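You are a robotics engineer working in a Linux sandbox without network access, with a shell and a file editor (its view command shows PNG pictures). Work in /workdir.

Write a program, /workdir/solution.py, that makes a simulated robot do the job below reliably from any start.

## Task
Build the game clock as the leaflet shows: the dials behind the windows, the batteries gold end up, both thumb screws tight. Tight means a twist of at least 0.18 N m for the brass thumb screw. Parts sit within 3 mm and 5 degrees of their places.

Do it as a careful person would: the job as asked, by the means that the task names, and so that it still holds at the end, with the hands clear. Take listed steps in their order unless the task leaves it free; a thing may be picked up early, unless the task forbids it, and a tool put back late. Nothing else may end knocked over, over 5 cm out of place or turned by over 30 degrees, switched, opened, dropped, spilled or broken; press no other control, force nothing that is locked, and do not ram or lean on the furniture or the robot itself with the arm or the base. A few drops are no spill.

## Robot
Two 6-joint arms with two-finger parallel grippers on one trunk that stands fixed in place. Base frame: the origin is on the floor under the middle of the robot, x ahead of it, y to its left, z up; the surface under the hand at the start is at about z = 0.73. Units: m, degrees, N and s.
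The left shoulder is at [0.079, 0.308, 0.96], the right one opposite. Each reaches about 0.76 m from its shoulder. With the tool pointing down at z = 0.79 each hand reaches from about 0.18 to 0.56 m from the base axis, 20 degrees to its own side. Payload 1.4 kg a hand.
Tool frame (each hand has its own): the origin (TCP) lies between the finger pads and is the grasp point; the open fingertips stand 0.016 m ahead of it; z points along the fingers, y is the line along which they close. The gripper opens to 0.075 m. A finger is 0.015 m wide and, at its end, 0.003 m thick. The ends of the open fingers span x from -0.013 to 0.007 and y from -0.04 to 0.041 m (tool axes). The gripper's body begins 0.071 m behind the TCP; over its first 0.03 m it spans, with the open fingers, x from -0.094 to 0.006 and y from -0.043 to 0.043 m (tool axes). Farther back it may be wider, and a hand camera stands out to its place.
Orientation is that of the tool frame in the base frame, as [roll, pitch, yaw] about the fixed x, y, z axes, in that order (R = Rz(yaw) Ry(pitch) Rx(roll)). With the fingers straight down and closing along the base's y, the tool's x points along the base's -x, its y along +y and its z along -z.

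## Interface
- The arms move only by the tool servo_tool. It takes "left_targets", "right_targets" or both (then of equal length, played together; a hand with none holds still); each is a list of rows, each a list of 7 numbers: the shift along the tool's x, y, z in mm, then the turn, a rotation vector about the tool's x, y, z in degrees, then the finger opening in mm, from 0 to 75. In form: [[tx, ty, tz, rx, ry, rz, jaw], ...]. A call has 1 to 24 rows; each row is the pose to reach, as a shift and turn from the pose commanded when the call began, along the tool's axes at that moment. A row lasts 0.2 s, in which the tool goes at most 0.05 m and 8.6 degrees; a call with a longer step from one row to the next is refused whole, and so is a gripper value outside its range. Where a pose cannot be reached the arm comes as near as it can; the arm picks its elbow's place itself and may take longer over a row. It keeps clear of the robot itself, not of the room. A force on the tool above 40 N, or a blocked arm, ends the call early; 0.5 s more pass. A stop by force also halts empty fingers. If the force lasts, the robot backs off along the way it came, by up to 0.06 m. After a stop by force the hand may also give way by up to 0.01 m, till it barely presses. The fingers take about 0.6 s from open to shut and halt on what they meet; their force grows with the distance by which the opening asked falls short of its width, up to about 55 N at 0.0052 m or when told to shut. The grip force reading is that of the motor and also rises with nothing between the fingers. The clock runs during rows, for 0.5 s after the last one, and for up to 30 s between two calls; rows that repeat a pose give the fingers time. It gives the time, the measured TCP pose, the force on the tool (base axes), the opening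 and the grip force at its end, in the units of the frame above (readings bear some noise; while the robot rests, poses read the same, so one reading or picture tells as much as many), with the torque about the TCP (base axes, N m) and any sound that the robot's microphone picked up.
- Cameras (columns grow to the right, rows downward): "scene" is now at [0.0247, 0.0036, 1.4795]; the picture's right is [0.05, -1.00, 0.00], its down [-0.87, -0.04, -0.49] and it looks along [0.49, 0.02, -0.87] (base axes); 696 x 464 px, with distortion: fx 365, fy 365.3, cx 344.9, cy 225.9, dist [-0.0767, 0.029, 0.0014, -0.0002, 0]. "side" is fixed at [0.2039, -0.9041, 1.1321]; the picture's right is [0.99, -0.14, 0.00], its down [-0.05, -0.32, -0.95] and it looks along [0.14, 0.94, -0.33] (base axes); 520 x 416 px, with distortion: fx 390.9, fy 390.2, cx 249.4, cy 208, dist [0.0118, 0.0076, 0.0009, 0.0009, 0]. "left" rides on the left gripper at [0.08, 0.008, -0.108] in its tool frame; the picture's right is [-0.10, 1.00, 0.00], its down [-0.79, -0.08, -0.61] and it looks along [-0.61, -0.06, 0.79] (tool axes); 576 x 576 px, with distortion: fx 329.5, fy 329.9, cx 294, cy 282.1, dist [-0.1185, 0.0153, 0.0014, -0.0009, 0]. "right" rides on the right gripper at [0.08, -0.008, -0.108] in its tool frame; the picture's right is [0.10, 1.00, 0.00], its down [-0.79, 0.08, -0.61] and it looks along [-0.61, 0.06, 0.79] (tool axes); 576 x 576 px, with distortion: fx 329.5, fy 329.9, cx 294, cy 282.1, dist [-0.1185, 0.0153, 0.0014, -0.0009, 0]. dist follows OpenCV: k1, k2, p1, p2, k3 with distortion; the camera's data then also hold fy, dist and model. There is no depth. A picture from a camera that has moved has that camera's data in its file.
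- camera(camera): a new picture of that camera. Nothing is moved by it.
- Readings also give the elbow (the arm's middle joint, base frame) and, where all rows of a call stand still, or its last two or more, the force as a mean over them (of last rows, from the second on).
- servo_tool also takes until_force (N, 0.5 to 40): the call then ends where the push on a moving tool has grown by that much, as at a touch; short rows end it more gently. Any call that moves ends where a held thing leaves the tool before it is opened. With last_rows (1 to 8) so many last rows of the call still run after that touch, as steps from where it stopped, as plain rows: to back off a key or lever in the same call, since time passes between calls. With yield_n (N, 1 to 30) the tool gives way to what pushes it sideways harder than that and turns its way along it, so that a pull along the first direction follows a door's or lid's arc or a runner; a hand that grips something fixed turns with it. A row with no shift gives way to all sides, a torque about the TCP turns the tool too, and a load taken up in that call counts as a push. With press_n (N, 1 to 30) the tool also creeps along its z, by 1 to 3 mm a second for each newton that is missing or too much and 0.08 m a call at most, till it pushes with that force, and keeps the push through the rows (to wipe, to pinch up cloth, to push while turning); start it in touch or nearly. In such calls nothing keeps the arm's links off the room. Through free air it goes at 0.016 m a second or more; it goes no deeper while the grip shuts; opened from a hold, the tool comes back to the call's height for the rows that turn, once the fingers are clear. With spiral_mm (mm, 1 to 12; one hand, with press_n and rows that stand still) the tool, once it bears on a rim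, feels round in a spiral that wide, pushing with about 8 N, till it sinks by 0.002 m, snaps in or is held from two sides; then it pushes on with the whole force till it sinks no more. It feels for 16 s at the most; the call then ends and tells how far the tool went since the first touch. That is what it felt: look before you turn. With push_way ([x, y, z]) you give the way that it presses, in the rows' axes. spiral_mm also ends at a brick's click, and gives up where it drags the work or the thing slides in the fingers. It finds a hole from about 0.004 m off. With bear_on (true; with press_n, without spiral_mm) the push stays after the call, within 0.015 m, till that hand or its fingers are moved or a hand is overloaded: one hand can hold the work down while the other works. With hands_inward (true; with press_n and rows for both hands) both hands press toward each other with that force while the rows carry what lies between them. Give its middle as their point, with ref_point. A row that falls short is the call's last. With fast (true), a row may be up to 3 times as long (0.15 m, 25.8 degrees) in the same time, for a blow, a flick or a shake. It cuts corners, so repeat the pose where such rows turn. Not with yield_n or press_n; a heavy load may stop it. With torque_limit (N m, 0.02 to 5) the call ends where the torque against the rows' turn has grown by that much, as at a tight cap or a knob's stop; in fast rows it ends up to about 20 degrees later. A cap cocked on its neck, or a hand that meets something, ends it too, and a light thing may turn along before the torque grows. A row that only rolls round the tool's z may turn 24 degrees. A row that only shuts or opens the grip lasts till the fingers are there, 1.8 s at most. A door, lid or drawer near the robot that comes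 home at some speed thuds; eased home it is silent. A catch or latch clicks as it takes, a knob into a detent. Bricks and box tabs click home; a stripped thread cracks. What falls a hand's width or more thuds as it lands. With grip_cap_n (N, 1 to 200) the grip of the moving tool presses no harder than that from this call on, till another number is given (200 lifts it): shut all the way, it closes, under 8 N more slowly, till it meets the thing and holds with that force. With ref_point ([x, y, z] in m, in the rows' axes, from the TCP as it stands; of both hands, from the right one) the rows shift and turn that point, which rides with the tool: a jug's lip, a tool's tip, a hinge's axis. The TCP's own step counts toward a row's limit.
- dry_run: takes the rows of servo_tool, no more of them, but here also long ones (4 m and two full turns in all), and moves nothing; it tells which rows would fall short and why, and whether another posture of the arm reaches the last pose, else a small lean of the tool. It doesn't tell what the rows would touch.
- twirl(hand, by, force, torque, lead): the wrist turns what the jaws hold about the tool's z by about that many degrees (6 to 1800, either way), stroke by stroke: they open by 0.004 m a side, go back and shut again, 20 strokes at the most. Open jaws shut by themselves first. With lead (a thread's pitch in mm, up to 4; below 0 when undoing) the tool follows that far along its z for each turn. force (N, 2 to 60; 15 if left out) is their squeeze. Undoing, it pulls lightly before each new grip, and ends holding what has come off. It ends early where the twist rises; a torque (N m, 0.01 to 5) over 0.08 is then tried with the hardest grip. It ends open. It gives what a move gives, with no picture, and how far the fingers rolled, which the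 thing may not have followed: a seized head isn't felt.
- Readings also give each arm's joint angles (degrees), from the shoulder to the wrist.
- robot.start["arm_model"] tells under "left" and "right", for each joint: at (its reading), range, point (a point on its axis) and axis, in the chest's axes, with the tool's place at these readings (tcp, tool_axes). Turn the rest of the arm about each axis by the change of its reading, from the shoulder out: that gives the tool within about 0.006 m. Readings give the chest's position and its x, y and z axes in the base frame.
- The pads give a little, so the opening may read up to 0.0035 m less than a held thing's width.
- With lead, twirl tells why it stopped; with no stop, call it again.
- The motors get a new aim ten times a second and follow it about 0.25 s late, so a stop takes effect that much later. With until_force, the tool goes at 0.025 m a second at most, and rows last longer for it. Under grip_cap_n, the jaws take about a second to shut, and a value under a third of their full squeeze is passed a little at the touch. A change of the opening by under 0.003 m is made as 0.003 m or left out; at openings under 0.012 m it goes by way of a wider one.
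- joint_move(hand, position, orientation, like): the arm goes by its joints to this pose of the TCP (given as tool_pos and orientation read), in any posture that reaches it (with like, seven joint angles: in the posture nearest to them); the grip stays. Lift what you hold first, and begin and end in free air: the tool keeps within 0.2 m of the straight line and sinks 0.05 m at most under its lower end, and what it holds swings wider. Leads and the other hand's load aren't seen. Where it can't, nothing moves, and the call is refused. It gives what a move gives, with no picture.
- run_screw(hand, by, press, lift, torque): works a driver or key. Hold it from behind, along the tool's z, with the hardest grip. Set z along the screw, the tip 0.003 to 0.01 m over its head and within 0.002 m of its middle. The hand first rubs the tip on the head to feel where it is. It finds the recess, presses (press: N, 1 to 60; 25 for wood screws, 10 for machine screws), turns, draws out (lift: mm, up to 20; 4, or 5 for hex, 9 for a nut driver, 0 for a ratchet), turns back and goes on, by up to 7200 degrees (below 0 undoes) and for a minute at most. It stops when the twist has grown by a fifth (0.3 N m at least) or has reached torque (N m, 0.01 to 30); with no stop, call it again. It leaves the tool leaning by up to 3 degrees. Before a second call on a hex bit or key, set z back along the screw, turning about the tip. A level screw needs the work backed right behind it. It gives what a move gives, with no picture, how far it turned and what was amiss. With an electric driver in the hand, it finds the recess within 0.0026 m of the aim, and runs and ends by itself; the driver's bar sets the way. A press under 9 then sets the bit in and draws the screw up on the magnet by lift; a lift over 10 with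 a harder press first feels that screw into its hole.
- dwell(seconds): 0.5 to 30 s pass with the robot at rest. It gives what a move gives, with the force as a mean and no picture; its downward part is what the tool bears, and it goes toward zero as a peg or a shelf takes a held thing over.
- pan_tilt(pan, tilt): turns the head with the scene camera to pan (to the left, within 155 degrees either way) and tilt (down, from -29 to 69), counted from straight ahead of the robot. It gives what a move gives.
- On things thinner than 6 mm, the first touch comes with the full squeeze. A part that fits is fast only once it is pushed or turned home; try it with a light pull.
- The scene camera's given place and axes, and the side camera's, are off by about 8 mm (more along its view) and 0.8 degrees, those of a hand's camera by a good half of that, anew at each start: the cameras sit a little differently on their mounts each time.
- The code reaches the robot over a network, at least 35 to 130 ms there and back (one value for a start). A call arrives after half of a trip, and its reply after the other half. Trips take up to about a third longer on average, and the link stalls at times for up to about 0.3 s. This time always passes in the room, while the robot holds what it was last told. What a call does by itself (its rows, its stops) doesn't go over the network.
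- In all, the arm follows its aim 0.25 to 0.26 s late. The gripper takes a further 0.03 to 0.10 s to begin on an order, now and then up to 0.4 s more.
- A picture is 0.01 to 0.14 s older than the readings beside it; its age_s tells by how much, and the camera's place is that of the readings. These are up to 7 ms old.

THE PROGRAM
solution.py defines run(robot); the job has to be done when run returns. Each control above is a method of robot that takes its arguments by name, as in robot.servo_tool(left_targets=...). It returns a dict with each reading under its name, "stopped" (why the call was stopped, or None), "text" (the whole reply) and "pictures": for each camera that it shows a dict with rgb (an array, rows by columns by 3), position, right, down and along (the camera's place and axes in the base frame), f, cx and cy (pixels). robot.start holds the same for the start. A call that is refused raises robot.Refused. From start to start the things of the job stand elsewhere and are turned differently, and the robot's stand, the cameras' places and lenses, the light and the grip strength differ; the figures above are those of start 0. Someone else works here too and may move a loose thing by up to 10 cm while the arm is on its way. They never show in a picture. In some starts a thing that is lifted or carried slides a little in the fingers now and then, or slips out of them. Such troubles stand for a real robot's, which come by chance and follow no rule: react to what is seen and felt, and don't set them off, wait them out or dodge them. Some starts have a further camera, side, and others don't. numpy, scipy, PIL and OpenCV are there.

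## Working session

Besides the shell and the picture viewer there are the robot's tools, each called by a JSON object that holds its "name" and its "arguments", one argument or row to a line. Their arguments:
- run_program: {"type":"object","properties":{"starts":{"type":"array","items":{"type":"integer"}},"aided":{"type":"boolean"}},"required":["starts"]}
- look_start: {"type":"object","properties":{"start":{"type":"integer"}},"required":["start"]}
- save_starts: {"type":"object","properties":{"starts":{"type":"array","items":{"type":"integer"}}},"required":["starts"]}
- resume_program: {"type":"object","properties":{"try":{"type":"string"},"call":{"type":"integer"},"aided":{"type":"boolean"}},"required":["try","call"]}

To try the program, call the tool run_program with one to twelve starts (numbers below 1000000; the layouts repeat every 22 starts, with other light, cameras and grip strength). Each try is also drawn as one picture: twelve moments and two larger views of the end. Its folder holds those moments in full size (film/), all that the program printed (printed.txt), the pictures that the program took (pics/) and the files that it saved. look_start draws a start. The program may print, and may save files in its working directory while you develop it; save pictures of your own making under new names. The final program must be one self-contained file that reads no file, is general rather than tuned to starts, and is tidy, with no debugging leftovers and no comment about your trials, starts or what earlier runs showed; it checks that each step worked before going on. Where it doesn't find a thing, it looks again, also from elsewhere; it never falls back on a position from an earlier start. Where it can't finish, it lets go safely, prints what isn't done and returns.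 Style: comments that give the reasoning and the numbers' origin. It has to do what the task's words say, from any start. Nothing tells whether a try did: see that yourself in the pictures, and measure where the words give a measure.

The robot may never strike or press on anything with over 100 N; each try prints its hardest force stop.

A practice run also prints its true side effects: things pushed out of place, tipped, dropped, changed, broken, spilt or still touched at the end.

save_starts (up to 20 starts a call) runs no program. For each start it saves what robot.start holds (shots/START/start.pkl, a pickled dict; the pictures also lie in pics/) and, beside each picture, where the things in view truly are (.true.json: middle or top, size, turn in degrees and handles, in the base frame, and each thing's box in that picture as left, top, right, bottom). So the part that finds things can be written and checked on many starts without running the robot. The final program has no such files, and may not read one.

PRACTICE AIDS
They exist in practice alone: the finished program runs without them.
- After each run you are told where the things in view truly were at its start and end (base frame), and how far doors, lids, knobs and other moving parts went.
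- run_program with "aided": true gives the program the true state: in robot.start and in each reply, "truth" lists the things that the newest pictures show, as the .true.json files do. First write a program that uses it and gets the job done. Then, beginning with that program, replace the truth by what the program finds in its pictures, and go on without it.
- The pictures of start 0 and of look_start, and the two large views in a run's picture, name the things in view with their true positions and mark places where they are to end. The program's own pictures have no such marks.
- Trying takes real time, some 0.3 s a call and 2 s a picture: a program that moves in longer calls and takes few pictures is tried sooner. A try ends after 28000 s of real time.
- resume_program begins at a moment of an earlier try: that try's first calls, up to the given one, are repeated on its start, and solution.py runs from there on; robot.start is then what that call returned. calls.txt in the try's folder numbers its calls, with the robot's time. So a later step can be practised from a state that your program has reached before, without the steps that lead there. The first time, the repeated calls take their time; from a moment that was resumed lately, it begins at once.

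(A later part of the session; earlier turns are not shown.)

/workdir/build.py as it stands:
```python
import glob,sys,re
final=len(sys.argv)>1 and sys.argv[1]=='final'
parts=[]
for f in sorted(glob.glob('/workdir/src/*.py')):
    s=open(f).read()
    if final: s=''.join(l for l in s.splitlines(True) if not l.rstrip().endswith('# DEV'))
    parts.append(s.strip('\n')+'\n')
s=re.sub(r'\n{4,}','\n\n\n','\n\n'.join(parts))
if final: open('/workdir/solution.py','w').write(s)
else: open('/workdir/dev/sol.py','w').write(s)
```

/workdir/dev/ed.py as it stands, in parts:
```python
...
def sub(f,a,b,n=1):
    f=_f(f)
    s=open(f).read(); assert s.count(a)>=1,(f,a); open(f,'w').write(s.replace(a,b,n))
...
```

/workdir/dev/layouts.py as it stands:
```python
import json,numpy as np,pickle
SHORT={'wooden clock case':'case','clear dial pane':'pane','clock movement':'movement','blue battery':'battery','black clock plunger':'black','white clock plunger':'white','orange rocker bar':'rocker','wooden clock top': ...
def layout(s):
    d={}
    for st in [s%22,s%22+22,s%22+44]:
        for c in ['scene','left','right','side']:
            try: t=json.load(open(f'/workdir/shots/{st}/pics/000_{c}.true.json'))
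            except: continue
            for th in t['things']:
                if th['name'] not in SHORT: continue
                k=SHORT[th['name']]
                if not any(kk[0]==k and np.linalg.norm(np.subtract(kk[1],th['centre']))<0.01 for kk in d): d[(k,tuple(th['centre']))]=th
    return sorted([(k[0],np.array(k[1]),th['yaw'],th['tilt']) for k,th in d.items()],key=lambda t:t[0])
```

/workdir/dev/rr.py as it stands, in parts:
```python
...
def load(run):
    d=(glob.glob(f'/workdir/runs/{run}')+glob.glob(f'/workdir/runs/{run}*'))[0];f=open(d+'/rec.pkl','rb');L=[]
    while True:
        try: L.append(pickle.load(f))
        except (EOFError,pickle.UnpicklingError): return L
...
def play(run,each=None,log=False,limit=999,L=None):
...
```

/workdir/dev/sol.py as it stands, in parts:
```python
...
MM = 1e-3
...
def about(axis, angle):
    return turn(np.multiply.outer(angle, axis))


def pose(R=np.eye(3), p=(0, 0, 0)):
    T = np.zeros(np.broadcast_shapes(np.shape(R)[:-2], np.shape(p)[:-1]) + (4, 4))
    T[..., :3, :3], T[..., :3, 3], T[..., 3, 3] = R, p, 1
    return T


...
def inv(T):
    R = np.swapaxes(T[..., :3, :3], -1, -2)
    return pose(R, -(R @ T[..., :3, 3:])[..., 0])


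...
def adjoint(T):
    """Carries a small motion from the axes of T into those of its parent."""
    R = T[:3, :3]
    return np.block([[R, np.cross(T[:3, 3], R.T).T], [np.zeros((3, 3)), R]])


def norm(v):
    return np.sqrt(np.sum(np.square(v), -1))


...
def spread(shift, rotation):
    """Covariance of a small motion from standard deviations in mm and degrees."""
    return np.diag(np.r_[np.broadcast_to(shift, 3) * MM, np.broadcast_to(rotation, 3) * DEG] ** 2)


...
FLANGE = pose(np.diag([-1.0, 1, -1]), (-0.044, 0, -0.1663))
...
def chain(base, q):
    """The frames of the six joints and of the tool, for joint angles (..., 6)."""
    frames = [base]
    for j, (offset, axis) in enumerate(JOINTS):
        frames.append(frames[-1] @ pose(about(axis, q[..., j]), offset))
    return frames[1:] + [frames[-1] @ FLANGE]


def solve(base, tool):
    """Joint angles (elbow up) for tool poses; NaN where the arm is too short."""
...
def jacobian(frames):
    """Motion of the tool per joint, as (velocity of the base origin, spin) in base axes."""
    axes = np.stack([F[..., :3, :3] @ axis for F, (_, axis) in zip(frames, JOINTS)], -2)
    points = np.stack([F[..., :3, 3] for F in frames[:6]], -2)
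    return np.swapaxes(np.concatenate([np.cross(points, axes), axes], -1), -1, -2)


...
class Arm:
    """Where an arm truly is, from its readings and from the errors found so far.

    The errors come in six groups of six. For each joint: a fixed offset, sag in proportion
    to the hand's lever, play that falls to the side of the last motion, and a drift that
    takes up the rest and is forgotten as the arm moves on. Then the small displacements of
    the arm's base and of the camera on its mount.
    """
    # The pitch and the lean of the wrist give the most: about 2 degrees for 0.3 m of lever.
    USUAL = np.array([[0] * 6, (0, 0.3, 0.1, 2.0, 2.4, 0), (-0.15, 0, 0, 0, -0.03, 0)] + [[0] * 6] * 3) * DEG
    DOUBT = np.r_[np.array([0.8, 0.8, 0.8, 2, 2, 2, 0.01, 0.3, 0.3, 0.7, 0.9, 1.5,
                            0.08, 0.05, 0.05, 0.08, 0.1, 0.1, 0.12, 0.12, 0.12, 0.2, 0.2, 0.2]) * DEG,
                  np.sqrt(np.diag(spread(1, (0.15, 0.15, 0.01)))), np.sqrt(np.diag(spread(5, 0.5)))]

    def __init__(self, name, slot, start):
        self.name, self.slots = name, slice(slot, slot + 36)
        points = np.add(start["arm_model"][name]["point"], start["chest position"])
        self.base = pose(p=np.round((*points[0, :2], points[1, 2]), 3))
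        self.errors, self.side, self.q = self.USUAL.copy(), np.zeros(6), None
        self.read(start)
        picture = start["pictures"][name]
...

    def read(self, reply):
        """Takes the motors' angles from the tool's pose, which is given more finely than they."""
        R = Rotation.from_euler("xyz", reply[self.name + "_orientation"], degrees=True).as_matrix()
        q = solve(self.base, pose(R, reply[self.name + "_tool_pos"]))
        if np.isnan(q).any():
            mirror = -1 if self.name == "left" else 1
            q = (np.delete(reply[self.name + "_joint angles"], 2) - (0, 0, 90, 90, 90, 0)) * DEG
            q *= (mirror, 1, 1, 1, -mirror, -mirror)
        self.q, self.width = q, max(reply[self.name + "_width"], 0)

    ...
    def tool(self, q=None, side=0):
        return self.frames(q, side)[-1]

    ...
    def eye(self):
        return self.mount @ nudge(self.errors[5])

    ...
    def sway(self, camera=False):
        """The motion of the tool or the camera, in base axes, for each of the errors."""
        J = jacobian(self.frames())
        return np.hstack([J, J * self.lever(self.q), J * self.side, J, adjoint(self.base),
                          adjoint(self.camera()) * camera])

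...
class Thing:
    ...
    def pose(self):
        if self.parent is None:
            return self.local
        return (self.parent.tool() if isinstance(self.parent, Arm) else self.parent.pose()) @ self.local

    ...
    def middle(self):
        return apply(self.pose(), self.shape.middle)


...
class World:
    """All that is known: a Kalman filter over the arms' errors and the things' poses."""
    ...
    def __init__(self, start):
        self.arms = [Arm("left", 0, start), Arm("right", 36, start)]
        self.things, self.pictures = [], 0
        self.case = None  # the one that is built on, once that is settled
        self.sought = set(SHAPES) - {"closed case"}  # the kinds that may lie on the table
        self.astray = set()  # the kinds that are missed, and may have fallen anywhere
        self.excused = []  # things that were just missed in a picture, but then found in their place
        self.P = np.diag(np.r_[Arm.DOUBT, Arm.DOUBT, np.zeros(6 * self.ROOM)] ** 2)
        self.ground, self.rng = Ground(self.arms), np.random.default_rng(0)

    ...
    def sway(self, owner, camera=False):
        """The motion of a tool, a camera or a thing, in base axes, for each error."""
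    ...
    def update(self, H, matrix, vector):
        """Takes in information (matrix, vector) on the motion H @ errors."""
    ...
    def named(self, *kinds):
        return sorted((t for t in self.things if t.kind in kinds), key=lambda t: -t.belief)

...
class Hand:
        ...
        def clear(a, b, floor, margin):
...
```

```bash
cd /workdir; ls shots; ls runs | tr '\n' ' '; cat dev/rp.py | head -40; cat dev/rig.py | head -90; cat src/20_kinematics.py
```

```text
0
1
10
11
110
112
114
115
116
117
119
12
121
122
123
124
128
13
14
15
16
17
18
19
2
20
21
22
23
24
25
26
27
28
29
3
30
31
32
33
34
35
36
37
38
39
4
40
41
42
43
44
45
46
47
48
49
5
50
51
52
53
54
55
56
57
58
59
6
7
8
9
026_start0 027_start0 028_start0 028_start3 028_start4 029_start0 029_start1 029_start10 029_start4 030_start10 031_start0 031_start1 031_start10 031_start4 032_start11 032_start12 032_start13 032_start14 032_start15 032_start2 032_start3 032_start5 032_start6 032_start7 032_start8 032_start9 033_start11 033_start12 033_start14 033_start16 033_start17 033_start18 033_start19 033_start20 033_start21 033_start3 033_start6 033_start9 034_start10 034_start4 035_start1 035_start10 035_start12 035_start14 035_start16 035_start17 035_start18 035_start20 035_start21 035_start3 035_start5 035_start8 036_start110 036_start112 036_start114 036_start115 036_start116 036_start117 036_start119 036_start121 036_start122 036_start123 036_start124 036_start128 """replay old-style logs through the World"""
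import sys,glob,pickle,time,cv2,numpy as np
from sol import *
import sol
from layouts import layout
np.set_printoptions(precision=2,suppress=True,linewidth=200)
K={'black':'black plunger','white':'white plunger','rest':'rocker rest','stand':'pane holder'}
BANDS=np.array([.25,.8,.55,.5,.45,.35])*DEG
def save(f,im): cv2.imwrite('/workdir/v/'+f+'.png',np.ascontiguousarray(im[...,::-1]))
def bright(rgb,ex): return np.clip((rgb/(ex*2.3))**.7*255,0,255).astype(np.uint8)
def draw(w,arm,view,rgb,s=1,box=None):
    im=cv2.resize(bright(rgb,view.exposure),None,fx=s,fy=s,interpolation=cv2.INTER_CUBIC)
    for t in w.things:
        T=inv(arm.camera())@t.pose();m=view.marks(t.shape,T,w.scene(arm,t));uv=arm.lens.project(apply(T,m[0]))
        for u,v in uv: cv2.circle(im,(int(((u+.5)*s-.5)*16),int(((v+.5)*s-.5)*16)),8,(255,0,255) if t.seen==w.pictures else (255,255,0),-1,cv2.LINE_AA,4)
        if len(uv): cv2.putText(im,t.kind,tuple((uv.mean(0)*s).astype(int)),0,.4,(255,255,255))
    if arm.gauged:
      T=inv(arm.eye())
      for u,v in arm.lens.project(apply(T,arm.finger_marks(T)[0])): cv2.circle(im,(int(((u+.5)*s-.5)*16),int(((v+.5)*s-.5)*16)),8,(0,255,0),-1,cv2.LINE_AA,4)
    return im
def labels(view): return np.array(list(PAINT.values())+[(90,0,90)],np.uint8)[view.labels]
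def compare(w,s,verbose=True,L=None):
    L=L or layout(s);used=[];bad=[]
    prs=[(t.middle(),c) for k,c,_,_ in L for t in w.named(K.get(k,k)) if norm(t.middle()-c)<.03]
    G=np.eye(4)
    if len(prs)>2:
        A,B=np.array(prs).transpose(1,0,2)
        for _ in range(3):
            a,b=A-A.mean(0),B-B.mean(0);R=about(Z,np.arctan2(np.cross(a,b)[:,2].sum(),(a*b)[:,:2].sum()));G=pose(R,(B.mean(0)-R@A.mean(0))*(1,1,0))
            e=norm(apply(G,A)-B);m=e<max(2.5*np.median(e),.002);A,B=A[m],B[m]
    for k,c,yaw,tilt in L:
        k=K.get(k,k);C=[t for t in w.named(k)]
        t=min(C,key=lambda t:norm(t.middle()-c)) if C else None
        if t is None or norm(t.middle()-c)>.03: bad.append('MISS %s'%k);continue
        used.append(t);T=G@t.pose();y=np.degrees(np.arctan2(T[1,0],T[0,0]));per=360 if k in('case','movement') else 180
        dy=0 if k in ROUND else (y-yaw+per/2)%per-per/2;dt=np.degrees(angle_between(T[:3,2],Z))-tilt;d=(apply(G,t.middle())-c)*1000
        line='%s %s yaw %.1f tilt %.1f b%d'%(k,np.round(d,1),dy,dt,t.belief)
        if verbose: print('  ',line)
        elif norm(d)>3 or abs(dy)>2 or abs(dt)>4: bad.append(line)
    bad+=['FALSE %s %s b%d'%(t.kind,t.middle(),t.belief) for t in w.things if t not in used]
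"""development wrapper: logs everything for replay, saves checkpoints for resume_program"""
import sys,pickle,time,cv2,numpy as np,traceback,glob,os
sys.path.insert(0,'/workdir/dev')
import sol
from sol import *
np.set_printoptions(precision=2,suppress=True,linewidth=200)
LOG=open('rec.pkl','wb')
def rec(*a): pickle.dump(a,LOG);LOG.flush()
def hlog(self,what,*a):
    if what=='read': rec('read',{k:v for k,v in a[0].items() if k!='pictures'})
    elif what=='look':
        p=dict(a[0]);p['rgb']=cv2.imencode('.png',p['rgb'])[1];rec('look',self.arm.name,p,[x.side.copy() for x in self.world.arms],pickle.dumps((self.world.arms,self.world.things,self.world.P[:72+6*26,:72+6*26].astype(float),self.world.pictures,self.world.case,self.world.sought)))
    else: rec(what,self.arm.name,*a)
Hand.log=hlog
class Counted:
    def __init__(s,robot,n=0): s.robot,s.n,s.start,s.Refused=robot,n,robot.start,robot.Refused
    def __getattr__(s,k):
        def f(**kw):
            s.n+=1;return getattr(s.robot,k)(**kw)
        return f
def checkpoint(b,name):
    r=b.hands[0].robot
    for h in b.hands: h.robot=None;h.reply={k:v for k,v in h.reply.items() if k!='pictures'}
    pickle.dump((b,r.n),open('c%d.pkl'%r.n,'wb'));print('== %s | call %d look %d t %.0f cpu %.0f'%(name,r.n,b.world.pictures,b.active.reply['time_s'],time.process_time()))
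    for h in b.hands: h.robot=r
Builder.mark=checkpoint
def restore(robot,path):
    b,n=pickle.load(open(path,'rb'));r=Counted(robot,n) if robot else None
    for h in b.hands: h.robot=r
    for t in b.world.things: t.shape=SHAPES[t.kind]
    if not hasattr(b,'placed'): b.placed=b.world.case is not None and b.site is None
    old=b.seats;b.planner=Planner(b.world,b.hands);b.seats=b.planner.seats
    for s,o in zip(b.seats,old): s.thing,s.twist=o.thing,o.twist
    for h in b.hands: h.balks=getattr(h,'balks',0)
    b.scout.lure=getattr(b.scout,'lure',1.);b.shoves=getattr(b,'shoves',4);b.world.astray=set();b.world.excused=getattr(b.world,'excused',None) or []
    return b
def begin(robot):
    rec('start',robot.start)
    return Builder(Counted(robot))
def inventory(b):
    for t in b.world.things:
        T=t.pose();print('  ',t.kind,t.belief,np.round(t.middle()*1000),'yaw %.0f tilt %.0f'%(np.arctan2(T[1,0],T[0,0])/DEG,angle_between(T[:3,2],Z)/DEG))
def quiet(f):
    def g(*a):
        out=sys.stdout;sys.stdout=open('log.txt','w',buffering=1)
        try: f(*a)
        except Exception: traceback.print_exc(file=sys.stdout);print('CRASH')
        sys.stdout=out;L=open('log.txt').read().splitlines();T={}
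        for l in L:
            if l.startswith(('Trouble','Giving','The ','CRASH')): T[l[:90]]=T.get(l[:90],0)+1
        print(' | '.join('%dx %s'%(n,l.replace('Trouble: ','')) for l,n in T.items())[:600])
    return g
@quiet
def whole(robot):
    b=begin(robot);b.attempt(b.survey);inventory(b);b.build();b.finish();checkpoint(b,'end')
@quiet
def onward(robot,path):
    b=restore(robot,path);b.build();b.finish();checkpoint(b,'end')
# ----------------------------------------------------------------------------- kinematics
# The chain of robot.start["arm_model"], restated with zero angles where the upper arm stands
# upright, the forearm level and the fingers point down.

UPPER_ARM, FOREARM, WRIST_DROP = 0.264, np.array([0.245, 0, 0.06]), 0.074
JOINTS = (((0, 0, 0), Z), ((0.02, 0, 0), Y), (UPPER_ARM * Z, Y), (FOREARM, Y),
          (-WRIST_DROP * Z, X), ((0, 0, 0), Z))
FLANGE = pose(np.diag([-1.0, 1, -1]), (-0.044, 0, -0.1663))
LOW = np.array([-148, -88, -88, -178, -88, -118]) * DEG
HIGH = np.array([173, 118, 85, -2, 88, 118]) * DEG


def chain(base, q):
    """The frames of the six joints and of the tool, for joint angles (..., 6)."""
    frames = [base]
    for j, (offset, axis) in enumerate(JOINTS):
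        frames.append(frames[-1] @ pose(about(axis, q[..., j]), offset))
    return frames[1:] + [frames[-1] @ FLANGE]


def solve(base, tool):
    """Joint angles (elbow up) for tool poses; NaN where the arm is too short."""
    wrist = inv(base) @ tool @ inv(FLANGE)
    p = wrist[..., :3, 3]
    q1 = np.arctan2(p[..., 1], p[..., 0])
    R = about(Z, -q1) @ wrist[..., :3, :3]
    pitch = np.arctan2(R[..., 0, 2], R[..., 2, 2])
    out = np.hypot(p[..., 0], p[..., 1]) - JOINTS[1][0][0] + WRIST_DROP * np.sin(pitch)
    up = p[..., 2] + WRIST_DROP * np.cos(pitch)
    fore = norm(FOREARM)
    cosine = (out ** 2 + up ** 2 - UPPER_ARM ** 2 - fore ** 2) / (2 * UPPER_ARM * fore)
    bend = np.arccos(np.where(np.abs(cosine) <= 1, cosine, np.nan))
    q2 = np.arctan2(out, up) - np.arctan2(fore * np.sin(bend), UPPER_ARM + fore * np.cos(bend))
    q3 = bend - np.arctan2(FOREARM[0], FOREARM[2])
    return np.stack([q1, q2, q3, pitch - q2 - q3, -np.arcsin(np.clip(R[..., 1, 2], -1, 1)),
                     np.arctan2(R[..., 1, 0], R[..., 1, 1])], -1)


def jacobian(frames):
    """Motion of the tool per joint, as (velocity of the base origin, spin) in base axes."""
    axes = np.stack([F[..., :3, :3] @ axis for F, (_, axis) in zip(frames, JOINTS)], -2)
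    points = np.stack([F[..., :3, 3] for F in frames[:6]], -2)
    return np.swapaxes(np.concatenate([np.cross(points, axes), axes], -1), -1, -2)


def levers(frames, point, force):
    """The torque on each joint of a force that acts at a point."""
    return np.einsum("...ij,...i->...j", jacobian(frames),
                     np.concatenate([np.broadcast_to(force, point.shape), np.cross(point, force)], -1))


def room(q):
    """How far the joints are from their limits; the elbow's limit is the stretched arm."""
    stretch = q[..., 2] + np.arctan2(FOREARM[0], FOREARM[2])
    least = np.minimum(np.minimum(q - LOW, HIGH - q).min(-1), stretch - 12 * DEG)
    return np.nan_to_num(least, nan=-1.0)
```

```bash
cd /workdir/dev; cat layouts.py | head -30; cat > basefit.py <<'E'
from rr import *
import json
def truth(s):
    seen={}
    for f in glob.glob(f'/workdir/shots/{s}/pics/*.true.json'):
        d=json.load(open(f))
        for t in (d if isinstance(d,list) else d.get('things',d)): seen[t['name'],tuple(t['centre'])]=t
    M={'wooden clock case':'case','small parts holder':'holder','pane holder':'pane holder','wooden clock top':'top','clock movement':'movement','blue battery':'battery','black clock plunger':'black plunger','white clock plunger':'white plunger','rocker rest':'rocker rest'}
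    return [(M[k],np.array(c)) for k,c in seen if k in M]
Arm.DOUBT[24:27]=np.array((20,20,10))*MM
np.set_printoptions(precision=1,suppress=True,linewidth=200,floatmode='fixed')
out={}
for run in sys.argv[2:]:
    s=int(run.split('start')[1]);L=load(run);w0=World(L[0][1]);q0=[a.q.copy() for a in w0.arms]
    w=play(run,limit=22,L=L);T=truth(s);n=0
    prs=[(t,c) for k,c in T for t in w.named(k) if norm(t.middle()-c)<.06 and t.belief>1]
    med=np.median([c-t.middle() for t,c in prs],0)
    prs=[(t,c) for t,c in prs if norm(c-t.middle()-med)<.012]
    for t,c in prs:
        H=(adjoint(inv(pose(p=t.middle())))@w.sway(t))[:2];W=np.eye(2)/(1.5*MM)**2
        w.update(H,W,W@(c-t.middle())[:2])
    res=np.sqrt(np.mean([norm((c-t.middle())[:2])**2 for t,c in prs]))
    for a,q in zip(w.arms,q0):
        b=a.errors[4].copy();sd=np.sqrt(np.diag(w.P)[a.slots][24:27]);a.errors[4]=0;a.errors[3]=0
        d=a.tool(q)[:3,3]-chain(a.base,q)[-1][:3,3]
        e=a.errors.copy();a.errors[1:3]=0;d0=a.tool(q)[:3,3]-chain(a.base,q)[-1][:3,3];a.errors=e;a.errors[4]=b
        print(run,a.name[0],'n',len(prs),'res %.1f'%(res/MM),'base',b[:3]/MM,'sd',sd/MM,'start err',d/MM,'offs only',d0/MM,'offs',a.errors[0]/DEG,flush=True)
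        out[run,a.name]=(a.errors.copy(),q,a.base,sd)
pickle.dump(out,open(f'/tmp/bf{sys.argv[1]}.pkl','wb'))
E
(python basefit.py 1 036_start115 036_start110 036_start112 036_start114 036_start116 036_start117 > /tmp/b1.txt 2>&1 &  python basefit.py 2 036_start119 036_start121 036_start122 036_start123 036_start124 036_start128 > /tmp/b2.txt 2>&1; wait); cat /tmp/b1.txt /tmp/b2.txt
```

```text
import json,numpy as np,pickle
SHORT={'wooden clock case':'case','clear dial pane':'pane','clock movement':'movement','blue battery':'battery','black clock plunger':'black','white clock plunger':'white','orange rocker bar':'rocker','wooden clock top':'top','brass thumb screw':'screw','small parts holder':'holder','rocker rest':'rest','pane holder':'stand'}
def layout(s):
    d={}
    for st in [s%22,s%22+22,s%22+44]:
        for c in ['scene','left','right','side']:
            try: t=json.load(open(f'/workdir/shots/{st}/pics/000_{c}.true.json'))
            except: continue
            for th in t['things']:
                if th['name'] not in SHORT: continue
                k=SHORT[th['name']]
                if not any(kk[0]==k and np.linalg.norm(np.subtract(kk[1],th['centre']))<0.01 for kk in d): d[(k,tuple(th['centre']))]=th
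    return sorted([(k[0],np.array(k[1]),th['yaw'],th['tilt']) for k,th in d.items()],key=lambda t:t[0])
036_start115 l n 12 res 1.1 base [29.2  1.5 -9.0] sd [0.7 0.9 1.4] start err [-22.5 -21.3   7.5] offs only [-22.3 -21.1   9.5] offs [ 0.5 -0.8 -0.3  7.4 -2.0  0.6]
036_start115 r n 12 res 1.1 base [-16.6  -2.9   6.1] sd [1.1 1.3 2.2] start err [14.8 -4.2 -4.0] offs only [14.9 -4.3 -2.7] offs [-0.4 -0.3  0.3 -4.0  1.7 -1.5]
036_start110 l n 12 res 0.7 base [ 0.9  0.6 -0.5] sd [1.0 0.8 1.1] start err [-1.4 -0.3  0.4] offs only [-1.7 -0.3  2.0] offs [ 0.0 -0.2 -0.2  0.5  0.4  1.1]
036_start110 r n 12 res 0.7 base [12.8  0.2 -1.8] sd [1.3 1.0 1.8] start err [-12.9  -1.0   1.2] offs only [-12.3  -0.9   2.9] offs [-0.2 -0.2  0.1  2.8  0.4 -0.8]
036_start112 l n 12 res 2.3 base [-3.5 -1.5 -0.3] sd [1.1 0.9 1.1] start err [ 4.2  2.3 -2.2] offs only [3.9 2.4 0.3] offs [-0.7 -0.8  0.5 -1.1  3.0  1.2]
036_start112 r n 12 res 2.3 base [-2.9 -5.9 -0.3] sd [1.1 1.0 1.9] start err [-0.7  8.5  0.0] offs only [-0.8  8.5  2.0] offs [-0.6  0.0 -0.2 -0.4  3.2 -2.7]
036_start114 l n 12 res 0.9 base [-6.4 -1.0 -0.5] sd [0.8 1.0 1.4] start err [ 5.5  0.5 -1.8] offs only [ 5.5  0.4 -0.1] offs [-0.1 -0.4  0.1 -1.5  0.6 -2.1]
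036_start114 r n 12 res 0.9 base [10.6 -2.5  3.3] sd [1.4 1.0 1.8] start err [-10.8  -5.4  -2.4] offs only [-10.5  -5.0  -0.8] offs [-0.2 -0.0  0.8  2.0  1.5 -1.1]
036_start116 l n 11 res 1.5 base [-0.2 -0.1 -1.7] sd [0.8 0.9 1.3] start err [-1.8 -2.0  1.6] offs only [-1.5 -2.2  3.8] offs [ 0.2 -0.5 -0.2  0.4 -0.8  2.1]
036_start116 r n 11 res 1.5 base [ 4.5 -4.0  1.9] sd [0.9 0.9 1.8] start err [-4.9  1.1 -1.5] offs only [-4.6  1.3  0.4] offs [-0.7 -0.2  0.5  0.7  1.6 -2.9]
036_start117 l n 11 res 2.4 base [ 8.3 -0.7 -2.9] sd [1.1 1.2 1.5] start err [-7.6  5.7  1.3] offs only [-7.3  5.3  2.6] offs [ 0.2 -0.6  0.5  1.5 -0.9 -0.7]
036_start117 r n 11 res 2.4 base [ 7.8 -1.1 -0.4] sd [0.9 0.9 1.5] start err [-7.5 -4.0  0.8] offs only [-7.1 -4.0  2.9] offs [ 0.7 -0.5  0.1  1.7 -1.9  0.1]
036_start119 l n 11 res 0.8 base [-5.5  1.8  3.2] sd [0.9 1.0 1.1] start err [ 6.8  0.3 -4.4] offs only [ 7.2  0.6 -2.2] offs [ 0.3 -0.1  0.2 -1.8 -1.6 -1.0]
036_start119 r n 11 res 0.8 base [-5.3  3.3 -7.4] sd [1.2 1.3 2.5] start err [10.6  4.3 -6.8] offs only [11.1  4.5 -6.3] offs [-0.9  0.5  0.6 -3.3  1.9 -1.1]
036_start121 l n 11 res 2.1 base [ 0.2 -0.9  1.1] sd [0.8 0.9 1.4] start err [ 2.5  1.2 -4.3] offs only [ 2.7  1.4 -2.3] offs [ 0.3  0.1  0.2 -0.9 -0.9 -0.9]
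036_start121 r n 11 res 2.1 base [8.7 2.0 4.7] sd [1.2 1.3 2.2] start err [-2.4 -5.2 -3.7] offs only [-2.5 -5.2 -2.4] offs [-0.0  0.1  0.6  0.9 -0.8 -0.7]
036_start122 l n 12 res 2.8 base [ 0.9  0.9 -0.2] sd [0.6 0.9 1.0] start err [-3.2 -4.2  1.5] offs only [-3.3 -4.2  3.0] offs [ 0.6 -0.8  0.2  0.5 -2.4 -0.1]
036_start122 r n 12 res 2.8 base [-6.8 -2.7 -3.7] sd [1.1 1.1 2.9] start err [ 5.2 -0.7  1.6] offs only [ 5.2 -0.7  2.8] offs [-0.3 -0.4 -0.5 -0.8  0.3 -1.4]
036_start123 l n 11 res 2.8 base [-12.2   0.6  -5.8] sd [0.9 1.1 1.7] start err [10.3 -3.0  1.8] offs only [10.1 -3.0  4.7] offs [-0.2 -1.1 -0.4 -2.4  1.2  0.4]
036_start123 r n 11 res 2.8 base [-2.9  5.4  5.5] sd [0.9 1.0 1.8] start err [ 5.5  0.1 -6.8] offs only [ 6.1  0.5 -4.9] offs [-0.3  0.4  0.5 -1.1 -1.4 -5.3]
036_start124 l n 12 res 0.7 base [ 5.9 -2.7 -1.7] sd [1.0 0.9 1.4] start err [-7.2 -0.8  1.3] offs only [-7.2 -0.6  2.3] offs [-0.4  0.1 -0.2  1.6  2.1  0.4]
036_start124 r n 12 res 0.7 base [10.7 -3.3  3.7] sd [1.0 0.9 2.7] start err [-8.3 -3.9 -4.0] offs only [-7.9 -3.4 -1.5] offs [-0.5 -0.1  1.0  1.3  1.6 -1.8]
036_start128 l n 7 res 2.0 base [-1.8 -3.9 -1.8] sd [1.1 1.4 1.6] start err [1.6 6.2 0.6] offs only [1.7 6.0 2.5] offs [-0.3 -0.7  0.1  0.0  2.2 -1.7]
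036_start128 r n 7 res 2.0 base [-3.2 -8.1 -5.2] sd [1.9 1.9 3.3] start err [12.5  0.8  9.0] offs only [11.9  0.5  7.4] offs [-0.0 -0.9 -1.2 -1.7 -1.1  2.8]
```

```bash
cd /workdir/dev; python - <<'E'
s=open('basefit.py').read()
s=s.replace("limit=22","limit=34").replace("out[run,a.name]=(a.errors.copy(),q,a.base,sd)","out[run,a.name]=(e,q,a.base,w.P[a.slots,a.slots].copy(),b,res)")
open('basefit.py','w').write(s)
E
R=$(ls ../runs | grep -E "^036|^035|^032_start(2|6|7|9|11|13|15)$|^033_start19|^034"); A=$(echo "$R" | awk 'NR%2'); B=$(echo "$R" | awk 'NR%2==0'); 
(timeout 570 python basefit.py 1 $A > /tmp/b1.txt 2>&1 &  timeout 570 python basefit.py 2 $B > /tmp/b2.txt 2>&1; wait); cat /tmp/b1.txt /tmp/b2.txt | wc -l; ls -la /tmp/bf*.pkl
```

```text
32
-rw-r--r-- 1 agent agent 7702 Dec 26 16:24 /tmp/bf1.pkl
-rw-r--r-- 1 agent agent 7702 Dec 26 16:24 /tmp/bf2.pkl
```

```bash
cd /workdir/dev; tail -n 6 /tmp/b1.txt /tmp/b2.txt | cut -c1-200
```

```text
==> /tmp/b1.txt <==
    s=int(run.split('start')[1]);L=load(run);w0=World(L[0][1]);q0=[a.q.copy() for a in w0.arms]
                                   ~~~~^^^^^
  File "/workdir/dev/rr.py", line 6, in load
    d=(glob.glob(f'/workdir/runs/{run}')+glob.glob(f'/workdir/runs/{run}*'))[0];f=open(d+'/rec.pkl','rb');L=[]
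                                                                                  ~~~~^^^^^^^^^^^^^^^^^^^
FileNotFoundError: [Errno 2] No such file or directory: '/workdir/runs/034_start10/rec.pkl'

==> /tmp/b2.txt <==
    s=int(run.split('start')[1]);L=load(run);w0=World(L[0][1]);q0=[a.q.copy() for a in w0.arms]
                                   ~~~~^^^^^
  File "/workdir/dev/rr.py", line 6, in load
    d=(glob.glob(f'/workdir/runs/{run}')+glob.glob(f'/workdir/runs/{run}*'))[0];f=open(d+'/rec.pkl','rb');L=[]
                                                                                  ~~~~^^^^^^^^^^^^^^^^^^^
FileNotFoundError: [Errno 2] No such file or directory: '/workdir/runs/034_start4/rec.pkl'
```

```bash
cd /workdir/dev; R=$(ls ../runs | grep -E "^036|^035|^032_start(2|6|7|9|11|13|15)$|^033_start19"); A=$(echo "$R" | awk 'NR%2'); B=$(echo "$R" | awk 'NR%2==0'); 
(timeout 570 python basefit.py 1 $A > /tmp/b1.txt 2>&1 &  timeout 570 python basefit.py 2 $B > /tmp/b2.txt 2>&1; wait); cat /tmp/b1.txt /tmp/b2.txt | wc -l; ls -la /tmp/bf*.pkl
cat > basereg.py <<'E'
from rr import *
from scipy.optimize import minimize
D={**pickle.load(open('/tmp/bf1.pkl','rb')),**pickle.load(open('/tmp/bf2.pkl','rb'))}
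D={k:v for k,v in D.items() if v[5]<.0022}
print(len(D))
O=np.array([v[0][0] for v in D.values()]);B=np.array([v[4][:3] for v in D.values()])
print('offs sd',O.std(0)/DEG,'mean',O.mean(0)/DEG);print('base sd',B.std(0)/MM,B.mean(0)/MM)
print('sag',np.array([v[0][1] for v in D.values()]).mean(0)/DEG,np.array([v[0][1] for v in D.values()]).std(0)/DEG)
for name in('left','right',None):
    I=[i for i,k in enumerate(D) if name in(k[1],None)]
    c=np.linalg.lstsq(np.c_[O[I],np.ones(len(I))],B[I],rcond=None)[0]
    print(name);print(c[:6].T,c[6]/MM,'res',(B[I]-np.c_[O[I],np.ones(len(I))]@c).std(0)/MM)
def J(x,name):
    m=1 if name=='left' else -1
    T=pose(about(Y,x[3])@FLANGE[:3,:3],(x[0],m*x[1],x[2]));F=chain(np.eye(4),solve(np.eye(4),T))
    return (adjoint(inv(pose(p=T[:3,3])))@jacobian(F))[:3]
def nll(x,show=False):
    s=0;R=[]
    for k,(e,q,base,P,b,res) in D.items():
        j=J(x,k[1]);A=np.zeros((3,36));A[:,:6]=j;A[:,24:27]=np.eye(3);r=b[:3]+j@e[0]-x[7:10]*MM;C=A@P@A.T+np.diag(x[4:7]**2)*MM**2
        s+=r@np.linalg.solve(C,r)+np.linalg.slogdet(C/MM**2)[1];R.append(r)
    if show: print('res sd',np.std(R,0)/MM,'max',np.abs(R).max(0)/MM)
    return s if np.isfinite(s) else 1e9
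o=minimize(nll,[.3,0,-.05,0,2,2,2,0,0,0],method='Nelder-Mead',options=dict(maxfev=3000,initial_simplex=np.array([.3,0,-.05,0,2,2,2,0,0,0])+np.r_[np.zeros((1,10)),np.diag([.05,.05,.05,.1,1,1,1,1,1,1])]));print(o.x,o.fun);nll(o.x,1);print(J(o.x,'left'))
print([v[2][:3,3] for v in D.values()][:4])
E
python basereg.py
```

```text
64
-rw-r--r-- 1 agent agent 354426 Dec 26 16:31 /tmp/bf1.pkl
-rw-r--r-- 1 agent agent 354426 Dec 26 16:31 /tmp/bf2.pkl
42
offs sd [0.47 0.33 0.41 2.4  1.58 1.65] mean [-0.08 -0.03  0.06  0.46  0.24 -0.39]
base sd [10.09  3.15  3.33] [ 2.25 -0.73 -0.67]
sag [0.   0.29 0.1  1.89 2.41 0.01] [0.   0.15 0.1  0.31 0.49 0.08]
left
[[-0.39  0.02  0.24  0.23 -0.09 -0.01]
 [-0.49  0.01  0.01  0.   -0.18  0.02]
 [ 0.    0.11  0.17 -0.05 -0.    0.01]] [-0.14 -0.02 -0.14] res [0.82 0.72 0.96]
right
[[ 0.2   0.13  0.35  0.25  0.06  0.04]
 [-0.18  0.01  0.09 -0.02 -0.16 -0.03]
 [ 0.12 -0.07  0.07 -0.04 -0.04 -0.07]] [ 0.6  -1.34 -0.39] res [1.87 2.43 3.06]
None
[[ 0.12  0.07  0.36  0.24  0.02  0.02]
 [-0.24  0.03  0.02 -0.   -0.14  0.01]
 [ 0.09  0.06  0.12 -0.04 -0.   -0.02]] [ 0.23 -0.4  -0.42] res [1.73 2.02 2.6 ]
[ 0.39  0.   -0.05 -0.04  0.61  1.11  1.37  0.06 -0.04 -0.12] 303.13315466454793
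res sd [2.02 2.25 3.29] max [ 7.28 11.82 13.59]
[[-0.   -0.05 -0.26 -0.24 -0.   -0.  ]
 [ 0.39 -0.   -0.   -0.    0.17 -0.04]
 [ 0.   -0.37 -0.22  0.03  0.   -0.  ]]
[array([0.06, 0.3 , 0.96]), array([ 0.06, -0.3 ,  0.96]), array([0.06, 0.3 , 0.96]), array([ 0.06, -0.3 ,  0.96])]
```

```bash
cd /workdir/dev; cat ed.py; cat ../src/00_head.py; python - <<'E'
from ed import *
sub('45','''    DOUBT = np.r_[np.array([0.8, 0.8, 0.8, 2, 2, 2, 0.01,''','''    DOUBT = np.r_[np.array([0.7, 0.7, 0.7, 2.6, 2, 2, 0.01,''')
sub('45','''np.sqrt(np.diag(spread(1, (0.15, 0.15, 0.01))))''','''np.sqrt(np.diag(spread(2, (0.15, 0.15, 0.01))))''')
sub('45','''    def read(self, reply):''','''    @staticmethod
    def prior():
        """The errors' covariance at the start. The fingertips are read to some mm though the
        wrist is off by degrees: the readings count from a base that makes up for the joints'
        offsets in the middle of the arm's range, 0.39 m out with the fingers down."""
        middle = pose(p=(0.39, 0, -0.05))
        frames = chain(np.eye(4), solve(np.eye(4), middle @ pose(FLANGE[:3, :3])))
        mix = np.eye(36)
        mix[24:27, :6] = -(adjoint(inv(middle)) @ jacobian(frames))[:3]
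        return mix * Arm.DOUBT ** 2 @ mix.T

    def read(self, reply):''')
sub('50','''        self.P = np.diag(np.r_[Arm.DOUBT, Arm.DOUBT, np.zeros(6 * self.ROOM)] ** 2)
''','''        self.P = np.pad(np.kron(np.eye(2), Arm.prior()), (0, 6 * self.ROOM))
''')
E
cp sol.py /tmp/sol_old.py; cd ..; python build.py; cd dev; cat > cmpcal.py <<'E'
from rr import *
import json
exec(open('basefit.py').read().split('Arm.DOUBT')[0].split('import json')[1])
np.set_printoptions(precision=1,suppress=True,linewidth=200,floatmode='fixed')
for run in sys.argv[1:]:
    s=int(run.split('start')[1]);L=load(run);T=truth(s);cnt=[0];old=World.reset
    def rs(self,thing,*a,**k):
        cnt[0]+=thing.belief>0;return old(self,thing,*a,**k)
    World.reset=rs
    E=[]
    def each(w,a,v,p):
        E.extend((t.middle()-c)[:2] for k,c in T for t in w.named(k) if norm(t.middle()-c)<.06 and t.seen==w.pictures)
    w=play(run,each,limit=26,L=L);World.reset=old
    e=np.array([(t.middle()-c)[:2] for k,c in T for t in w.named(k) if norm(t.middle()-c)<.06 and t.belief>1])
    print(run,'resets',cnt[0],'n',len(e),'things',len(w.things),'final med %.1f max %.1f'%(np.median(norm(e))/MM,norm(e).max()/MM),'scatter %.1f'%(np.median(norm(e-np.median(e,0)))/MM),'running %.1f'%(np.median(norm(np.array(E)))/MM),flush=True)
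E
R="036_start115 036_start110 036_start114 036_start117 036_start119 036_start123 036_start124 036_start128 036_start121"
mkdir -p /tmp/old; cp /tmp/sol_old.py /tmp/old/sol.py; cp rr.py rp.py layouts.py cmpcal.py basefit.py /tmp/old/
(python cmpcal.py $R > /tmp/b1.txt 2>&1 & cd /tmp/old; python cmpcal.py $R > /tmp/b2.txt 2>&1; wait); cat /tmp/b1.txt; echo OLD; cat /tmp/b2.txt
```

```text
import glob
def _f(f): return glob.glob('/workdir/src/'+f+'*')[0] if '/' not in f else f
def sub(f,a,b,n=1):
    f=_f(f)
    s=open(f).read(); assert s.count(a)>=1,(f,a); open(f,'w').write(s.replace(a,b,n))
def between(f,a,b,new):
    """replaces from a up to (not including) b; b=None: to the end"""
    f=_f(f)
    s=open(f).read(); i=s.index(a); j=s.index(b,i+1) if b else len(s); open(f,'w').write(s[:i]+new+s[j:])
"""Build the game clock with two soft arms and their hand cameras.

The arms' readings are degrees off and their joints stick, so nothing is done blind:

* every part has a solid model that is fitted to the edges in the hand cameras' pictures;
* one Kalman filter holds the poses of all parts together with the errors of both arms;
* grips and paths are searched against those models;
* a part is put into its hole by light, measured pecks, and is looked at afterwards.

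Lengths are in metres and angles in radians, except in the part drawings (mm).
"""
import cv2
import numpy as np
from scipy.spatial.transform import Rotation

MM = 1e-3
DEG = np.pi / 180
TABLE = 0.73  # height of the table top, as the task gives it
X, Y, Z = np.eye(3)


def say(*a):  # DEV
    print(*[np.round(x / np.repeat((MM, DEG), 3), 1).tolist() if getattr(x, 'shape', 0) == (6,) else x for x in a])  # DEV


class Trouble(Exception):
    """A step did not work; the caller looks again, at this thing above all, and tries anew."""

    def __init__(self, message, thing=None):
        super().__init__(message)
        self.thing = thing


class Stopped(Trouble):
    """A move ended early."""
036_start115 resets 3 n 12 things 16 final med 2.2 max 3.6 scatter 1.7 running 2.4
036_start110 resets 3 n 10 things 15 final med 2.4 max 3.2 scatter 0.7 running 3.5
036_start114 resets 1 n 12 things 16 final med 1.4 max 2.4 scatter 1.3 running 1.5
036_start117 resets 0 n 10 things 15 final med 5.9 max 8.2 scatter 2.0 running 6.3
036_start119 resets 6 n 11 things 17 final med 5.4 max 7.5 scatter 1.8 running 6.2
036_start123 resets 2 n 11 things 16 final med 3.0 max 6.7 scatter 1.0 running 3.3
036_start124 resets 4 n 11 things 17 final med 2.4 max 5.5 scatter 2.5 running 3.2
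036_start128 resets 11 n 12 things 18 final med 9.2 max 13.4 scatter 5.3 running 9.8
036_start121 resets 18 n 11 things 16 final med 7.1 max 9.8 scatter 2.3 running 7.6
OLD
036_start115 resets 36 n 12 things 16 final med 7.9 max 33.5 scatter 5.0 running 12.9
036_start110 resets 3 n 10 things 15 final med 9.3 max 14.5 scatter 4.5 running 7.3
036_start114 resets 30 n 12 things 16 final med 11.3 max 14.6 scatter 8.2 running 6.9
036_start117 resets 1 n 10 things 14 final med 6.6 max 7.4 scatter 0.6 running 5.8
036_start119 resets 5 n 11 things 17 final med 4.3 max 6.1 scatter 1.0 running 6.7
036_start123 resets 8 n 11 things 16 final med 11.0 max 12.5 scatter 0.7 running 11.0
036_start124 resets 4 n 11 things 17 final med 7.6 max 8.7 scatter 0.9 running 6.8
036_start128 resets 16 n 12 things 17 final med 17.9 max 27.7 scatter 7.4 running 15.2
036_start121 resets 4 n 11 things 16 final med 7.0 max 8.5 scatter 3.5 running 8.1
```

```bash
cd /workdir/dev; cat > cmp2.py <<'E'
from rr import *
import json
exec(open('basefit.py').read().split('Arm.DOUBT')[0].split('import json')[1])
np.set_printoptions(precision=0,suppress=True,linewidth=200)
run=sys.argv[1]
s=int(run.split('start')[1]);L=load(run);T=truth(s);old=World.reset;R=[]
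def rs(self,thing,*a,**k):
    if thing.belief>0: R.append(thing)
    return old(self,thing,*a,**k)
World.reset=rs
def each(w,a,v,p):
    print(w.pictures-1,a.name[0],'q',a.q/DEG,'off',np.round(a.errors[0]/DEG*10),'cam',np.round(a.errors[5]/np.repeat((MM,.1*DEG),3)),' '.join(f"{'*'*(t in R)}{k[:3]}{(t.middle()-c)[:2]/MM}" for k,c in T for t in w.named(k) if norm(t.middle()-c)<.06 and t.seen==w.pictures).replace('.',''));R.clear()
w=play(run,each,limit=int(sys.argv[2]),L=L)
E
python cmp2.py 036_start121 22 & python cmp2.py 036_start128 22 > /tmp/b1.txt; wait; cat /tmp/b1.txt
```

```text
0 l q [ 39.   5.   8. -14.   1. -39.] off [  0.  -1.  -1.  -8. -15.   2.] cam [-0. -0. -0. -1. -0. -0.] mov[ 9 12] bat[18  8] whi[15  8]
1 r q [ 42.  14. -11.  -3.  -0. -42.] off [ -4.   2.   1.   9. -14. -10.] cam [ 1.  3.  1. -1. -1.  0.] cas[10 -0] bat[13  2] bla[12 -1] mov[5 1] bat[6 0] whi[8 1] hol[6 3]
2 l q [ 17.  28. -22. -15.  -7.   4.] off [  1.   7.   1. -14. -12.  -9.] cam [-2.  3.  4. -0. -4. -2.] cas[12  1] bat[13  2] bla[12  1] whi[11  2] hol[13  3]
3 l q [-53.  52. -52. -25.  21. -92.] off [  3.   6.   2. -14. -10. -10.] cam [ 1.  1.  4.  2. -4. -4.] *bat[ -6 -16] top[ -8 -14]
4 l q [ -15.   29.    4.  -52.   45. -107.] off [  2.   6.   2. -17.  -6. -11.] cam [ 1.  2.  4.  4. -7. -7.] *mov[ -4 -12] *bla[  1 -10] *hol[ -0 -11]
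5 l q [-25.  32. -29. -19.  11. -87.] off [  9.   7.   1. -17. -11. -17.] cam [-1.  1.  4.  7. -5. -4.] *cas[  2 -10] *bat[  3 -10] *whi[ -9 -30] top[  1 -10] roc[ 2 -9]
6 r q [ 10.  -2.  16. -14. -26. -27.] off [ -5.  11.   1.  -1. -12.  -2.] cam [-5.  5.  4.  2. -1. -0.] mov[8 2] bat[ 9 -9]
7 r q [ 27.  22.  -7. -16.  -2.  -5.] off [ -1.   7.  -0.   5. -15.  -5.] cam [-4.  7.  5.  4. -0.  1.] mov[9 2] *bat[11  1] *whi[10 -2] hol[10  1]
8 r q [ 24.  59. -51. -59.  21. -61.] off [ -1.   5.   0.   4. -11.  -5.] cam [-3. 10.  6.  6. -2. -2.] cas[ 6 -8]
9 r q [  3.  57. -47. -30.  22. -93.] off [ -3.   5.  -1.   5. -11.  -7.] cam [-0.  7.  2.  6. -2. -2.] *bat[ 4 -6] top[ 4 -7]
10 l q [ 38.  27. -22. -14.  19. -16.] off [  9.   4.   4. -14. -16. -17.] cam [-3. -4.  2.  8. -2. -1.] mov[ 5 -1] bla[ 5 -2] hol[ 5 -0]
11 l q [ -5.  18.  14. -33.  27. -56.] off [  3.   2.   6. -13. -14. -12.] cam [-3. -6. -0.  7. -2. -2.] bat[ 8 -3] bla[ 7 -3] hol[ 8 -2] roc[ 7 -2]
12 l q [  2.  40. -23. -14.  40. -68.] off [  3.  -0.   7. -13. -14. -11.] cam [-3. -6. -1.  8. -2. -3.] mov[ 6 -4] roc[ 6 -2]
13 l q [-57.  34. -20. -23.   2.  15.] off [  3.  -1.   7. -10. -13. -12.] cam [-3. -6. -0.  7. -1. -3.] *mov[ 8 -8] whi[ 4 -4] top[ 5 -6] *hol[  6 -11]
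14 r q [ 25.  59. -45. -13. -40.  82.] off [ -3.  11.  -2.   7. -13.  -7.] cam [ 0. -0.  3.  3. -0. -3.] bat[ 5 -4] top[ 5 -5]
15 r q [  27.   54.  -35.  -46.   34. -104.] off [ -4.  12.   4.   4. -10.  -8.] cam [ 0. -1.  2. -1. -1. -3.] cas[ 6 -2] bat[ 7 -2] whi[ 4 -2] top[ 4 -4] roc[ 6 -1]
16 r q [  27.   54.  -35.  -45.   34. -104.] off [ -4.  12.   4.   4. -10.  -8.] cam [ 0. -1.  3. -1. -1. -3.] cas[ 6 -3] bat[ 7 -2] whi[ 4 -2] top[ 4 -4] roc[ 6 -1]
17 r q [ -8.  20. -17. -19.  16. -76.] off [ -2.  16.   4.   1.  -9. -10.] cam [ 0. -1.  3. -1.  0. -5.] mov[ 4 -4] bat[ 4 -4] top[ 4 -4] hol[ 4 -7]
18 l q [  4.  38.  -4. -62.  46. -96.] off [ -1.  -4.  11. -12. -11. -14.] cam [-4. -7. -1.  5.  1. -6.] mov[ 8 -2] hol[ 7 -1]
19 l q [  -4.   22.    9.  -67.    2. -100.] off [ -1.  -4.  11. -11. -11. -15.] cam [-4. -7. -1.  5.  1. -6.] cas[ 6 -3] bat[ 7 -2] bla[ 7 -2] roc[ 6 -1]
20 l q [ 31.  20.  10. -49.  17. -83.] off [ -0.  -6.  13. -11. -11. -14.] cam [-4. -7. -0.  5.  1. -6.] mov[ 7 -2] hol[ 7 -1]
21 l q [-33.   8.  16. -19.  17. -23.] off [ -1.  -4.  11. -10. -11. -13.] cam [-4. -7. -0.  5.  1. -4.] cas[ 6 -3] bat[ 7 -2] bla[ 7 -3] hol[ 8 -2] roc[ 6 -1]
0 l q [-33.  19.  -9. -10.   1.  33.] off [-0.  0. -0. -3. 19. -2.] cam [ 0.  1. -2. -1.  1.  1.] bat[-8 10] bla[-12   6] mov[11 13] bat[10  6] hol[-6  8] roc[ 6 10] pan[-7 12]
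1 r q [ 29.  12.   0. -11.   0. -29.] off [  2.  -6.  -2. -25. -14.  48.] cam [ 2.  4. -6. -4. 10.  3.] bat[-7 15] mov[14 15] bat[10 10] top[17 20] hol[-6 13] roc[ 7 14] pan[-7 17] hol[20 11]
2 l q [-39.  26. -11. -30.  21.  36.] off [  8.  -2.  -5.   2.  20. -11.] cam [ 4.  1. -3.  1.  3.  3.] cas[ 7 17] bat[-7 13] bla[-11   9] mov[14 13] hol[-5 10] roc[ 8 12] pan[-6 15]
3 l q [  3.  24. -10. -17.   3.  17.] off [  8.  -5.  -6.   5.  20. -11.] cam [ 2.  1. -2. -0.  3.  3.] bat[-7 12] bla[-11   9] hol[-5 10] pan[-6 15]
4 l q [-29.  39.  -8. -48. -44.  86.] off [ 11. -11.  -7.  14.  20. -14.] cam [-3.  2. -4. -4.  1.  4.] cas[ 5 14] mov[10 11] bat[8 6] top[13 14] hol[16  7]
5 l q [ -22.   44.  -31.  -37.  -17. -107.] off [  9. -11.  -5.  10.  22. -15.] cam [-7.  3. -1. -3. -1.  4.] cas[ 4 12] mov[ 4 16] top[12 12] roc[5 8] pan[-4 11]
6 r q [ 21.   3.  35. -38. -41.  83.] off [  7.  -9.  -2. -31. -15.  33.] cam [  3.  -0. -12.   1.   9.   6.] *mov[-4 -3] whi[-3 -8] *top[-5 -5]
7 r q [-23.  24. -10. -29. -28.  15.] off [  3.  -6.  -5. -35. -12.  40.] cam [ -1.   2. -11.   2.   6.   7.] whi[2 3] top[-3  5]
8 r q [ 25.  60. -46. -12. -41.  83.] off [  3.  -5.  -3. -41.  -7.  38.] cam [  1.   1. -11.   5.   3.   4.] mov[-2  1] whi[1 1] top[-2  1] hol[-1 -0]
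9 r q [ 71.  45. -51. -19. -13.  60.] off [  1.  -1.   1. -51.  -6.  41.] cam [ -1.  -1. -10.   4.   3.   5.] bat[-4  8] bla[-7  5] hol[-4  7] pan[-4  9]
10 l q [ -2. -11.  24. -35.  40. -93.] off [  5. -10.  -5.   8.  22. -17.] cam [-7.  3. -1. -3. -1.  3.] 
11 l q [  -4.   22.    8.  -66.    1. -100.] off [  5.  -9.  -5.   7.  22. -16.] cam [-7.  3. -1. -3. -1.  3.] bat[-4  8] hol[-4  7] pan[-4  9]
12 l q [-17.  42. -14. -36.  42. -95.] off [  5.  -5.   2.  -1.  23. -18.] cam [-9.  0.  0. -2. -0.  1.] bla[-7  5]
13 l q [ -36.   33.  -17.  -51.   25. -102.] off [  5.  -4.   2.  -2.  22. -17.] cam [-9.  1.  1. -1. -0.  2.] cas[ 2 10] mov[ 2 13] hol[-4  6] pan[-4  9]
14 r q [ -42.   32.   -8.  -33.   19. -103.] off [  0.  -2.   1. -52.  -3.  41.] cam [ -0.  -0. -10.   6.   3.   4.] *hol[  8 -16]
15 r q [   3.  -16.   41.  -35.    4. -108.] off [  2.  -0.   2. -51.  -2.  41.] cam [ -0.  -1. -10.   6.   0.   5.] *mov[5 7] bat[4 5] *top[ 7 10] roc[2 7] *hol[8 5]
16 r q [-37.  33. -14. -35. -15. -69.] off [  3.   0.   2. -51.  -2.  41.] cam [ -0.  -1. -10.   6.  -0.   5.] *whi[ 6 -5]
17 r q [ 36.  53. -46. -21. -13.  63.] off [  4.  -2.   4. -50.  -3.  40.] cam [ -2.  -1. -10.   5.  -1.   8.] cas[1 8] mov[ 1 11] roc[1 6]
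18 l q [-32.  46. -21. -24.   0.  22.] off [  3.  -5.   1.   1.  22. -19.] cam [-9.  1.  1. -1.  0.  1.] cas[1 9] bat[-4  7] mov[4 6] bat[2 4] hol[-4  6] roc[1 6] pan[-4  8]
19 l q [-32.  51. -13. -36.   0.  22.] off [  3.  -5.   1.  -0.  22. -18.] cam [-9.  1.  1. -1.  0.  1.] hol[-4  6] pan[-4  8]
20 l q [-33.  54. -12. -40.  -0.  22.] off [  3.  -5.   2.  -1.  22. -18.] cam [-9.  1.  1. -1. -0.  1.] hol[-4  6] pan[-4  8]
21 l q [-32.  51. -14. -36.  -0.  22.] off [  3.  -5.   2.  -1.  22. -18.] cam [-9.  1.  1. -1. -0.  1.] hol[-4  6] pan[-4  8]
```

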